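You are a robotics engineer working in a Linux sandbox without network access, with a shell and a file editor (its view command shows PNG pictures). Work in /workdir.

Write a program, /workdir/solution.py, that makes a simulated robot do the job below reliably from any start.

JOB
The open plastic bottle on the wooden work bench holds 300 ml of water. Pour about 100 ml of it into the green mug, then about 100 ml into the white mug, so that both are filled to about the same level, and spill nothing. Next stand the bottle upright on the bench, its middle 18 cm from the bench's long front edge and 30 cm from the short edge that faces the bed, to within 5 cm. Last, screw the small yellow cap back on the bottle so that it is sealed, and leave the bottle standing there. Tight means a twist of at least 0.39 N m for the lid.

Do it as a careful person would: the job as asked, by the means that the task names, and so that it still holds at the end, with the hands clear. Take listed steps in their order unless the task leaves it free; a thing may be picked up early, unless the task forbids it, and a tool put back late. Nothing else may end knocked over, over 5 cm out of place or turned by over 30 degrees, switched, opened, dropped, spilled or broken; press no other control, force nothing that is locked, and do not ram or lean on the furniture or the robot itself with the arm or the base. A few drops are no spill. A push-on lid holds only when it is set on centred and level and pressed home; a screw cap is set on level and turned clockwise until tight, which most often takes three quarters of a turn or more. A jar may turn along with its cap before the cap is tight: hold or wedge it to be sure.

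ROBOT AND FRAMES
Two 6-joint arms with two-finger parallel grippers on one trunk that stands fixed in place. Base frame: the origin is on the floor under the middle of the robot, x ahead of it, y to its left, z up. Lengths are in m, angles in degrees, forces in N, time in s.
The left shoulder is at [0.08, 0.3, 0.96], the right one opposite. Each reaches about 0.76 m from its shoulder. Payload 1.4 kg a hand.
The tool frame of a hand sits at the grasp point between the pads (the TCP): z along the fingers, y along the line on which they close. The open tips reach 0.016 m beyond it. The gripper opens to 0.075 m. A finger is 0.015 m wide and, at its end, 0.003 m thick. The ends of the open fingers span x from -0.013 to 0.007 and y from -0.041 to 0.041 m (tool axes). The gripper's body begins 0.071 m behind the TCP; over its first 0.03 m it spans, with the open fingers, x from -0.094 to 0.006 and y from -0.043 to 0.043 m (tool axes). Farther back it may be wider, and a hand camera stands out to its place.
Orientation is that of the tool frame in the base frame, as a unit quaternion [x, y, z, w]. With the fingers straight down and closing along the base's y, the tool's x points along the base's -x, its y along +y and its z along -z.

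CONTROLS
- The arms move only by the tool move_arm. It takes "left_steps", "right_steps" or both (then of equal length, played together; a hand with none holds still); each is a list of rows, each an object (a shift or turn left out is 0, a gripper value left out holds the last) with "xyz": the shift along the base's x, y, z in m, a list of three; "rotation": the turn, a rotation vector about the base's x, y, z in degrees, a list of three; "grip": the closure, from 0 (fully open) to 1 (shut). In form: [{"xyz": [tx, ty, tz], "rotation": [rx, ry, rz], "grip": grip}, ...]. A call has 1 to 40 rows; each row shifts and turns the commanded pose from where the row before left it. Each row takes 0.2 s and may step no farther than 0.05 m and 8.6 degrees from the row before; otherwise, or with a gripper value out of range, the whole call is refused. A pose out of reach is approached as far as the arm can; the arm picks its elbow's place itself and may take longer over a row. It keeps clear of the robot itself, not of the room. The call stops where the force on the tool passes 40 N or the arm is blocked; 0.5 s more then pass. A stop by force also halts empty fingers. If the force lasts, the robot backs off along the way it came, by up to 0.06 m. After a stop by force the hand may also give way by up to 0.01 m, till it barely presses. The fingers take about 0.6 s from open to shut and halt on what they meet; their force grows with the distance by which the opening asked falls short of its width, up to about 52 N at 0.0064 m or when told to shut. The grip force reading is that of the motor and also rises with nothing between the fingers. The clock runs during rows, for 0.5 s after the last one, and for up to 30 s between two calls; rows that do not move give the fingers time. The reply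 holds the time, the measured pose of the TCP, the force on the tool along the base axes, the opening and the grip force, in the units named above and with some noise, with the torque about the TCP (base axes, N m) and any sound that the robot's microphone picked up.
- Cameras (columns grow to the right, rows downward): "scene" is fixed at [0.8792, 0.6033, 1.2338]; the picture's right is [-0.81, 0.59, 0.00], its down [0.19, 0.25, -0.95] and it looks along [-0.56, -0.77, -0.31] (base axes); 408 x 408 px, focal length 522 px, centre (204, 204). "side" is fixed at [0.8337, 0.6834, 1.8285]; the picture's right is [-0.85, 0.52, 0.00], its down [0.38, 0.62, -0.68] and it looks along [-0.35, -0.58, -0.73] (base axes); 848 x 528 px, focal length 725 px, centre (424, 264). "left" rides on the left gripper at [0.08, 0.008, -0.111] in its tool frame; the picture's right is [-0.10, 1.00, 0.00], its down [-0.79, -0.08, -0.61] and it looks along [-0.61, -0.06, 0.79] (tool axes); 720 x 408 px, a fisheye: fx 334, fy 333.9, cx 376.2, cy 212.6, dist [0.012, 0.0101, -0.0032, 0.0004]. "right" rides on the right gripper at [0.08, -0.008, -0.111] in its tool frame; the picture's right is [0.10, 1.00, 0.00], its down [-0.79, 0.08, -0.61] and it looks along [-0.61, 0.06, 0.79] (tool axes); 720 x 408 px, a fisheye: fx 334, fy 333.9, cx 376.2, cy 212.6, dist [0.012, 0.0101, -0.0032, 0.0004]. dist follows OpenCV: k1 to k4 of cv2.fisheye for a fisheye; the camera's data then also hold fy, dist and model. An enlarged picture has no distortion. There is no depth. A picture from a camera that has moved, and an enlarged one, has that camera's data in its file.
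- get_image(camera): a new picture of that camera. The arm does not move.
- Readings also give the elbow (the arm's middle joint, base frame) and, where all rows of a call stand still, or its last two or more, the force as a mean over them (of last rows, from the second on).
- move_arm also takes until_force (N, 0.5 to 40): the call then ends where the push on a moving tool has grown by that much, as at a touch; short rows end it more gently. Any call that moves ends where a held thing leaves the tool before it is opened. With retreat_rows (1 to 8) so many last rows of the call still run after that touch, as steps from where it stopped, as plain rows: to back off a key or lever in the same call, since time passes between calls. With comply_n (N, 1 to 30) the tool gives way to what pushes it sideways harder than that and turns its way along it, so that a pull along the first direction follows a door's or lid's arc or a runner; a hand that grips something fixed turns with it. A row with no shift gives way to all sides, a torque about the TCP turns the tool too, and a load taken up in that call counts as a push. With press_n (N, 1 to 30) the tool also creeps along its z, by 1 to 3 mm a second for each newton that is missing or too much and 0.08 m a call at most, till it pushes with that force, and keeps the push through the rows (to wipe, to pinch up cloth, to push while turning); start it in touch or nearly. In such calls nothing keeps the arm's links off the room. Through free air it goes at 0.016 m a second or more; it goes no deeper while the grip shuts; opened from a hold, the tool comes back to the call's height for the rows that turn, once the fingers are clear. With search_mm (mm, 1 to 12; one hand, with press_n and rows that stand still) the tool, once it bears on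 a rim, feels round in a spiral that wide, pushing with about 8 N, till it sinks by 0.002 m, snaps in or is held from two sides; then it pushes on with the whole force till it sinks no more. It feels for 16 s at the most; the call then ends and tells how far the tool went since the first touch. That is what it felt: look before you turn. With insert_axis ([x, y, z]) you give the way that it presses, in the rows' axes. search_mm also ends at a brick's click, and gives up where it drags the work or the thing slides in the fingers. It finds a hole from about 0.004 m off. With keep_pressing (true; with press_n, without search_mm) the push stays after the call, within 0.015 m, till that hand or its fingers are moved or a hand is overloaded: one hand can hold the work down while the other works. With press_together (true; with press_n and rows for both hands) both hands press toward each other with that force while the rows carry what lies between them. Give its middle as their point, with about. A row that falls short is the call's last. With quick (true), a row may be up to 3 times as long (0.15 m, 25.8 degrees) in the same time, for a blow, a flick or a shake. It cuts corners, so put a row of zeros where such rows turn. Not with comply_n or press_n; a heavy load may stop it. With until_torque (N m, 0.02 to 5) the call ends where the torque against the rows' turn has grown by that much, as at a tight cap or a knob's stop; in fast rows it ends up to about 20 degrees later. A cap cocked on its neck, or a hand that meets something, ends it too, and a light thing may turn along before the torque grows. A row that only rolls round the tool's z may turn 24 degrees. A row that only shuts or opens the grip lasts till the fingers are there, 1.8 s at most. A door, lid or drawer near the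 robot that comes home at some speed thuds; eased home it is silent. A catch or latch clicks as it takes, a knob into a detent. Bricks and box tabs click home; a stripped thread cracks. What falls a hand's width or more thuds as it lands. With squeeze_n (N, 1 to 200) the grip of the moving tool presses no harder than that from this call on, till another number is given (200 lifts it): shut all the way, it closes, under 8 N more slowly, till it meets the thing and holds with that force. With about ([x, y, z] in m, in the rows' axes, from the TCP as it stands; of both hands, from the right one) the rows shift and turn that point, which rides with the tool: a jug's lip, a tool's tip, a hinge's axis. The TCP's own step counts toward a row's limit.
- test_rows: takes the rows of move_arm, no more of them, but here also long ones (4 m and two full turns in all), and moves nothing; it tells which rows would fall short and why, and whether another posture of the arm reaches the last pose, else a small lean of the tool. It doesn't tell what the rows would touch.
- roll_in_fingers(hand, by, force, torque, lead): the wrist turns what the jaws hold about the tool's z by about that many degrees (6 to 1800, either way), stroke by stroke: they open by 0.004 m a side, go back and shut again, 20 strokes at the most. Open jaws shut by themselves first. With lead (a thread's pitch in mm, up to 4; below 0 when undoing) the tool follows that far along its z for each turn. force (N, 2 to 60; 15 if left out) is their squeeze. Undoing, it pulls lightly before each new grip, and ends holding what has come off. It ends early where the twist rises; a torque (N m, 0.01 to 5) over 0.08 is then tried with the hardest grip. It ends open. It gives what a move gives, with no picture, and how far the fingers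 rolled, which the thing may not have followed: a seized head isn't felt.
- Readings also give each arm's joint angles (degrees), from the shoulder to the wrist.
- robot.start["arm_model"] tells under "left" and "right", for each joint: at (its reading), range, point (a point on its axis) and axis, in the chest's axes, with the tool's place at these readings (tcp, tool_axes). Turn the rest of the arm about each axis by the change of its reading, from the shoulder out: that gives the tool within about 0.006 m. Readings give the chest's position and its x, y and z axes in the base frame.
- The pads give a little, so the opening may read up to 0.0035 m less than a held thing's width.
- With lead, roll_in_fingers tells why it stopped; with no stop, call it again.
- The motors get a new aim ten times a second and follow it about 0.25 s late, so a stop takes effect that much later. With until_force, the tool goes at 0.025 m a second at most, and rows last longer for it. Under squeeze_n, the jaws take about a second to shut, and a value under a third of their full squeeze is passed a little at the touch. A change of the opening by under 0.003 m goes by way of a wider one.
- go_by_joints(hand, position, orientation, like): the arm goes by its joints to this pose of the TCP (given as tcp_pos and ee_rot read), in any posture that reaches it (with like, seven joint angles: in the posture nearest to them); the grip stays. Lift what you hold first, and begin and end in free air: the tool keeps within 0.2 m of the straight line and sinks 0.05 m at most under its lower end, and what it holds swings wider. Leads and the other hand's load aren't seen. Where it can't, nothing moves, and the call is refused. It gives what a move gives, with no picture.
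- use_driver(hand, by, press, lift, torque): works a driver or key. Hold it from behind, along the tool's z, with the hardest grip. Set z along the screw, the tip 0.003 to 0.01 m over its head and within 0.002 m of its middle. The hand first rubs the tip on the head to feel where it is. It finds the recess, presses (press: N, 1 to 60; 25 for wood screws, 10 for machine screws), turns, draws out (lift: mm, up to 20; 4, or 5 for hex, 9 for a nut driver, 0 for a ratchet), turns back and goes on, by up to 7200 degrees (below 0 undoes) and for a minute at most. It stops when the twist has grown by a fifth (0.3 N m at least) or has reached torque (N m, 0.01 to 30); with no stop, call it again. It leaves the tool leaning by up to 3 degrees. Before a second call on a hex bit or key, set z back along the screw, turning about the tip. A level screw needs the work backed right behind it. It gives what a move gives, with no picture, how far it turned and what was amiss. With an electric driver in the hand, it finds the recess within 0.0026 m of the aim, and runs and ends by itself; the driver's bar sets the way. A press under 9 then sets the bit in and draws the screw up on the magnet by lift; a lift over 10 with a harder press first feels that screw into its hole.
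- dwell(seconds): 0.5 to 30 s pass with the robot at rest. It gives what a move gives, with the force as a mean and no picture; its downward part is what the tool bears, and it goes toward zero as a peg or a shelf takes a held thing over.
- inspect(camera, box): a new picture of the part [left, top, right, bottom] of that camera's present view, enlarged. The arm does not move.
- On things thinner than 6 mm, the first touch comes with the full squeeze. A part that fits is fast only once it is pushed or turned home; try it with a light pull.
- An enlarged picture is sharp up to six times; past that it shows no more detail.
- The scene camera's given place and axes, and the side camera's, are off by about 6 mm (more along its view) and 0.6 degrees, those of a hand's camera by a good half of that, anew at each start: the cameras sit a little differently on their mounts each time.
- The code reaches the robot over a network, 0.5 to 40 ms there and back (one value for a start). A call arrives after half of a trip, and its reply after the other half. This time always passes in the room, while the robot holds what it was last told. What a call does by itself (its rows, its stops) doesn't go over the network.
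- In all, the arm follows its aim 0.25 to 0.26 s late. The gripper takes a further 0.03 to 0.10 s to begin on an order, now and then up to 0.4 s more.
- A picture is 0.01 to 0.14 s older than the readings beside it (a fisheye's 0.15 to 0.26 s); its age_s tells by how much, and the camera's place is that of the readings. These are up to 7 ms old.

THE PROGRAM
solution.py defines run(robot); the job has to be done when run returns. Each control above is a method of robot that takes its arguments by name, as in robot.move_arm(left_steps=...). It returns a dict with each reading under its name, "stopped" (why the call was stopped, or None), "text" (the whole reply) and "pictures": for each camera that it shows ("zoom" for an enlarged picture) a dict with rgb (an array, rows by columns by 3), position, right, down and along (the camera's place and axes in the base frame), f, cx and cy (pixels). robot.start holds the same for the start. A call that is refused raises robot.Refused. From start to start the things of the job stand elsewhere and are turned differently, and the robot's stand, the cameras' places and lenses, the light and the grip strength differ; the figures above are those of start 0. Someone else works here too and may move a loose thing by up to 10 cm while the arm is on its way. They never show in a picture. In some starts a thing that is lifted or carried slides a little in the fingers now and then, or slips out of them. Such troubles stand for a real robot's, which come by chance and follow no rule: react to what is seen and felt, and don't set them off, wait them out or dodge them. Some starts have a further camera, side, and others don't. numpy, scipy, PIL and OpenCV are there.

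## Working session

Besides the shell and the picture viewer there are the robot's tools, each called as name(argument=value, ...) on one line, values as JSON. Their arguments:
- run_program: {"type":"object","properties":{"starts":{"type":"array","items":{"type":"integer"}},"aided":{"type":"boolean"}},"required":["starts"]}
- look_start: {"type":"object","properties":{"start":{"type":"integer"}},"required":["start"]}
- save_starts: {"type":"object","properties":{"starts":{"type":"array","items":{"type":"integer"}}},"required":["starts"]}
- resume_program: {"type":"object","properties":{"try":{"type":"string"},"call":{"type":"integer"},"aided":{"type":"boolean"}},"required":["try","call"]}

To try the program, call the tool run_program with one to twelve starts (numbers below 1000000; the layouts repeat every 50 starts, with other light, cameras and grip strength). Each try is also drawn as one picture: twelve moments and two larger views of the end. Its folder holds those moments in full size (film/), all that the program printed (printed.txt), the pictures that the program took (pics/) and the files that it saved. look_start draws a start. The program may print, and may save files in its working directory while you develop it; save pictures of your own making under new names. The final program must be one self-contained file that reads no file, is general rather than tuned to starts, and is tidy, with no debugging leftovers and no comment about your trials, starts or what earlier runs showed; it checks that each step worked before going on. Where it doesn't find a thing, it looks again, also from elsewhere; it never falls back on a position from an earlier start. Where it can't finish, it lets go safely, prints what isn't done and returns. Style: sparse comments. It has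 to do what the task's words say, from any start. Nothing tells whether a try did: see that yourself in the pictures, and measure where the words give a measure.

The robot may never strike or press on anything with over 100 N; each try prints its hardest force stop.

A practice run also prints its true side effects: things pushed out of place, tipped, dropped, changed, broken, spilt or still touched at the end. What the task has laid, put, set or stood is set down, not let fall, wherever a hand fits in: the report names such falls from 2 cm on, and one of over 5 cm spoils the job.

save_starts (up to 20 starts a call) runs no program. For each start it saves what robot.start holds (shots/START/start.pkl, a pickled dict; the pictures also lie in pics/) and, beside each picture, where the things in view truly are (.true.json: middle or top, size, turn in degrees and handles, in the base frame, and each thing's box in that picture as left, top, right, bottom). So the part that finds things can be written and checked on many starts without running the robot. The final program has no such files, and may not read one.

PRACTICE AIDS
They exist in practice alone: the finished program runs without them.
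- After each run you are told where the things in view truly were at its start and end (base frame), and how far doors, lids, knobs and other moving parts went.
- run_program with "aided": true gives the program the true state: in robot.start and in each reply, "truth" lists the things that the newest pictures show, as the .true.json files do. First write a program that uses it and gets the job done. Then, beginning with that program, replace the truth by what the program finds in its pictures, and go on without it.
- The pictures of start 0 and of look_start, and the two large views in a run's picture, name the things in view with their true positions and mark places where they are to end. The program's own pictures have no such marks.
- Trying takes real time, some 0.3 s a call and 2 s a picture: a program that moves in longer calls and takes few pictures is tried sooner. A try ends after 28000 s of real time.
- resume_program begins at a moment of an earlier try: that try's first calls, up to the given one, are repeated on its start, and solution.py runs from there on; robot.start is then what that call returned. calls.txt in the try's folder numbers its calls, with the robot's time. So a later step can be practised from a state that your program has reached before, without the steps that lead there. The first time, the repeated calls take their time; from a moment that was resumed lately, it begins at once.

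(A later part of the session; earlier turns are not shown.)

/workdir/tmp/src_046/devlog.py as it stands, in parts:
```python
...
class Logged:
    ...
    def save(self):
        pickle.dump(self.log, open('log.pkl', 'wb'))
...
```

View /workdir/tmp/m3.png

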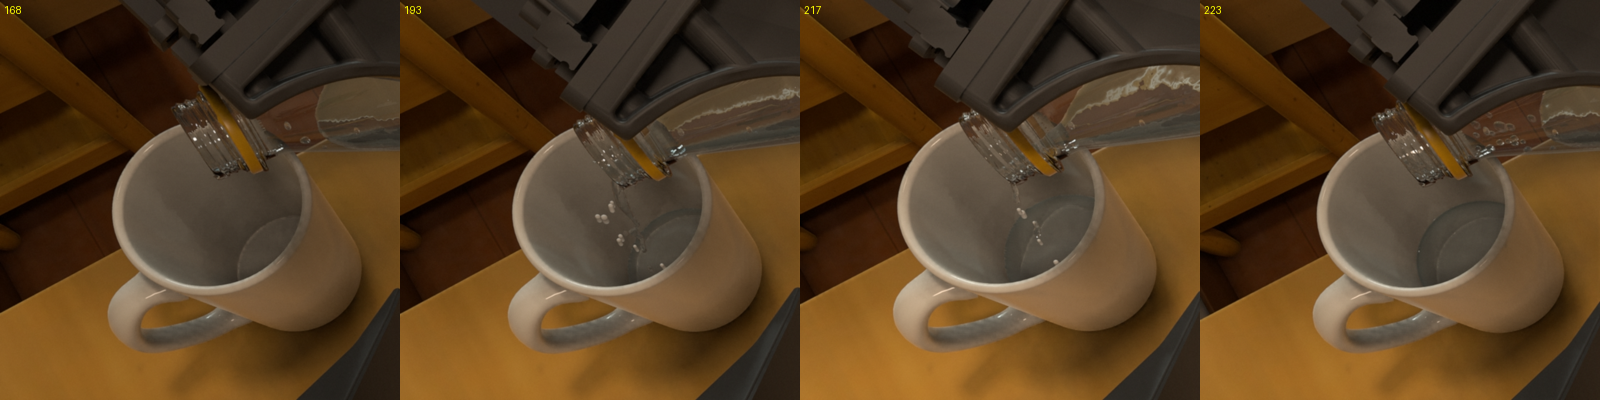

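View /workdir/runs/046_start71749/film.png

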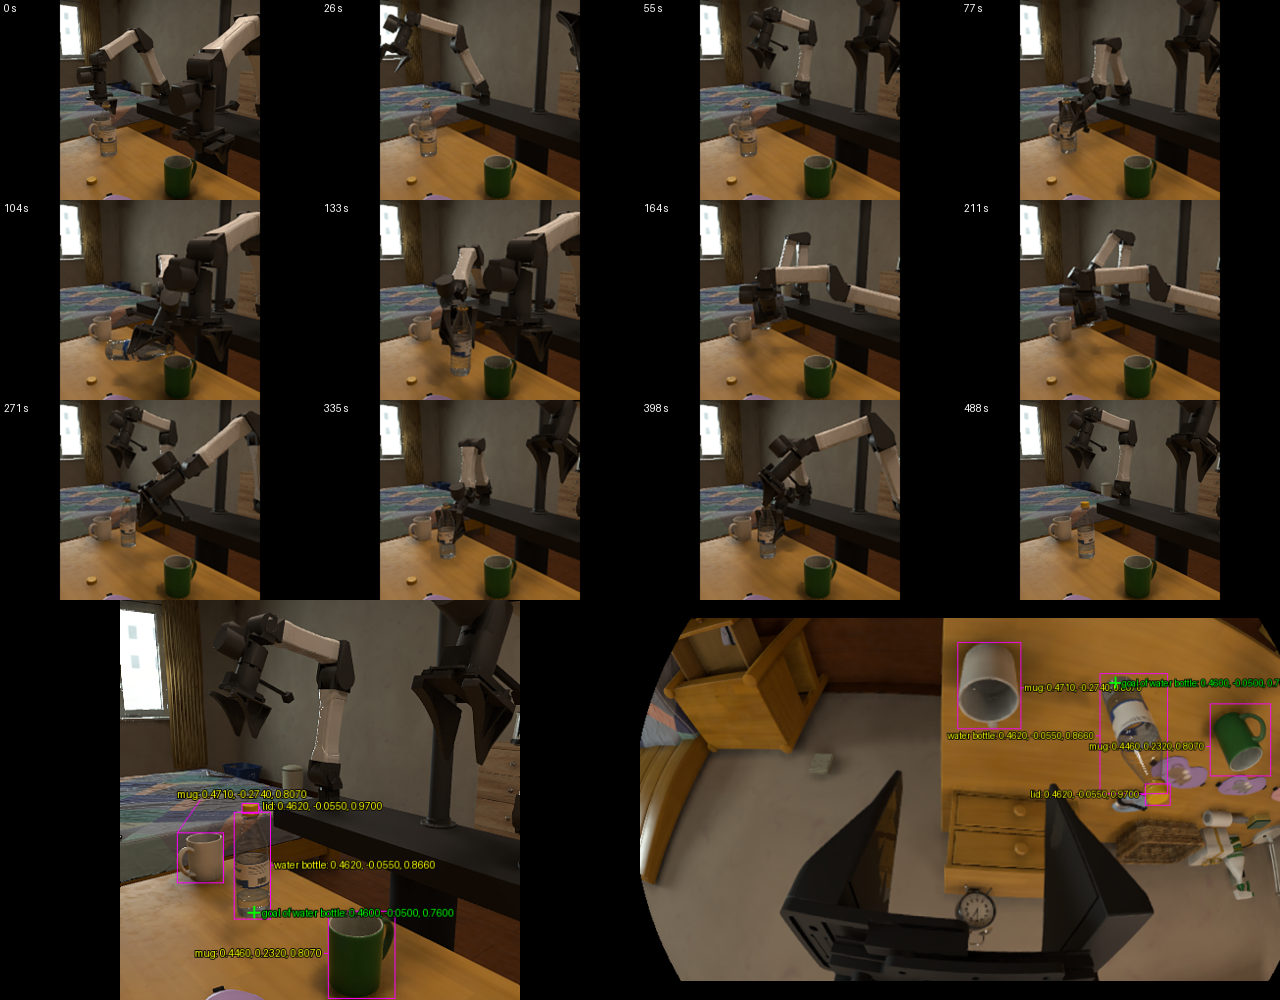

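```bash
cd /workdir; python3 -c "
from PIL import Image
Image.open('tmp/m.png').crop((918,200,1224,400)).resize((918,600)).save('tmp/m3.png')"; cmp solution.py tmp/solution_046.py && echo same
```

```text
same
```

View /workdir/tmp/m3.png

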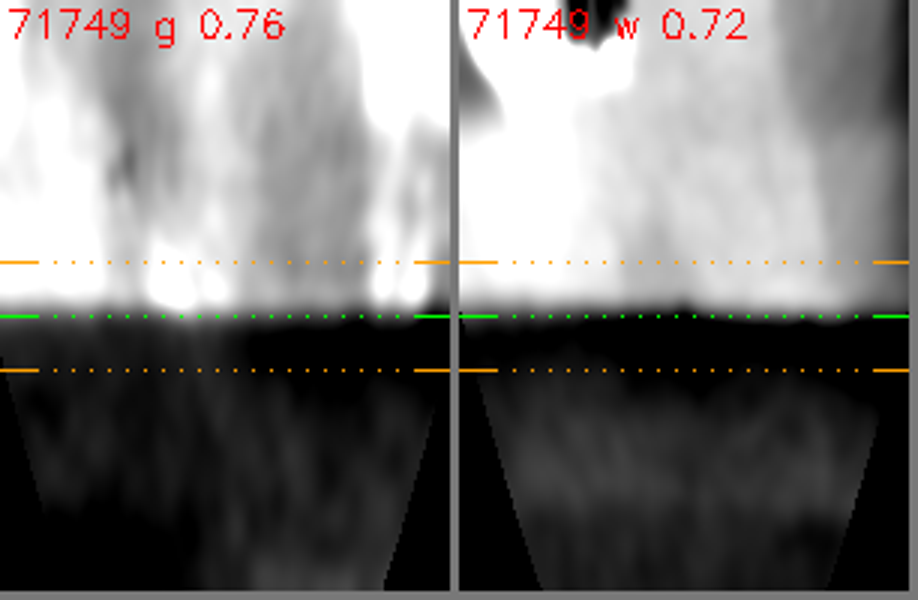

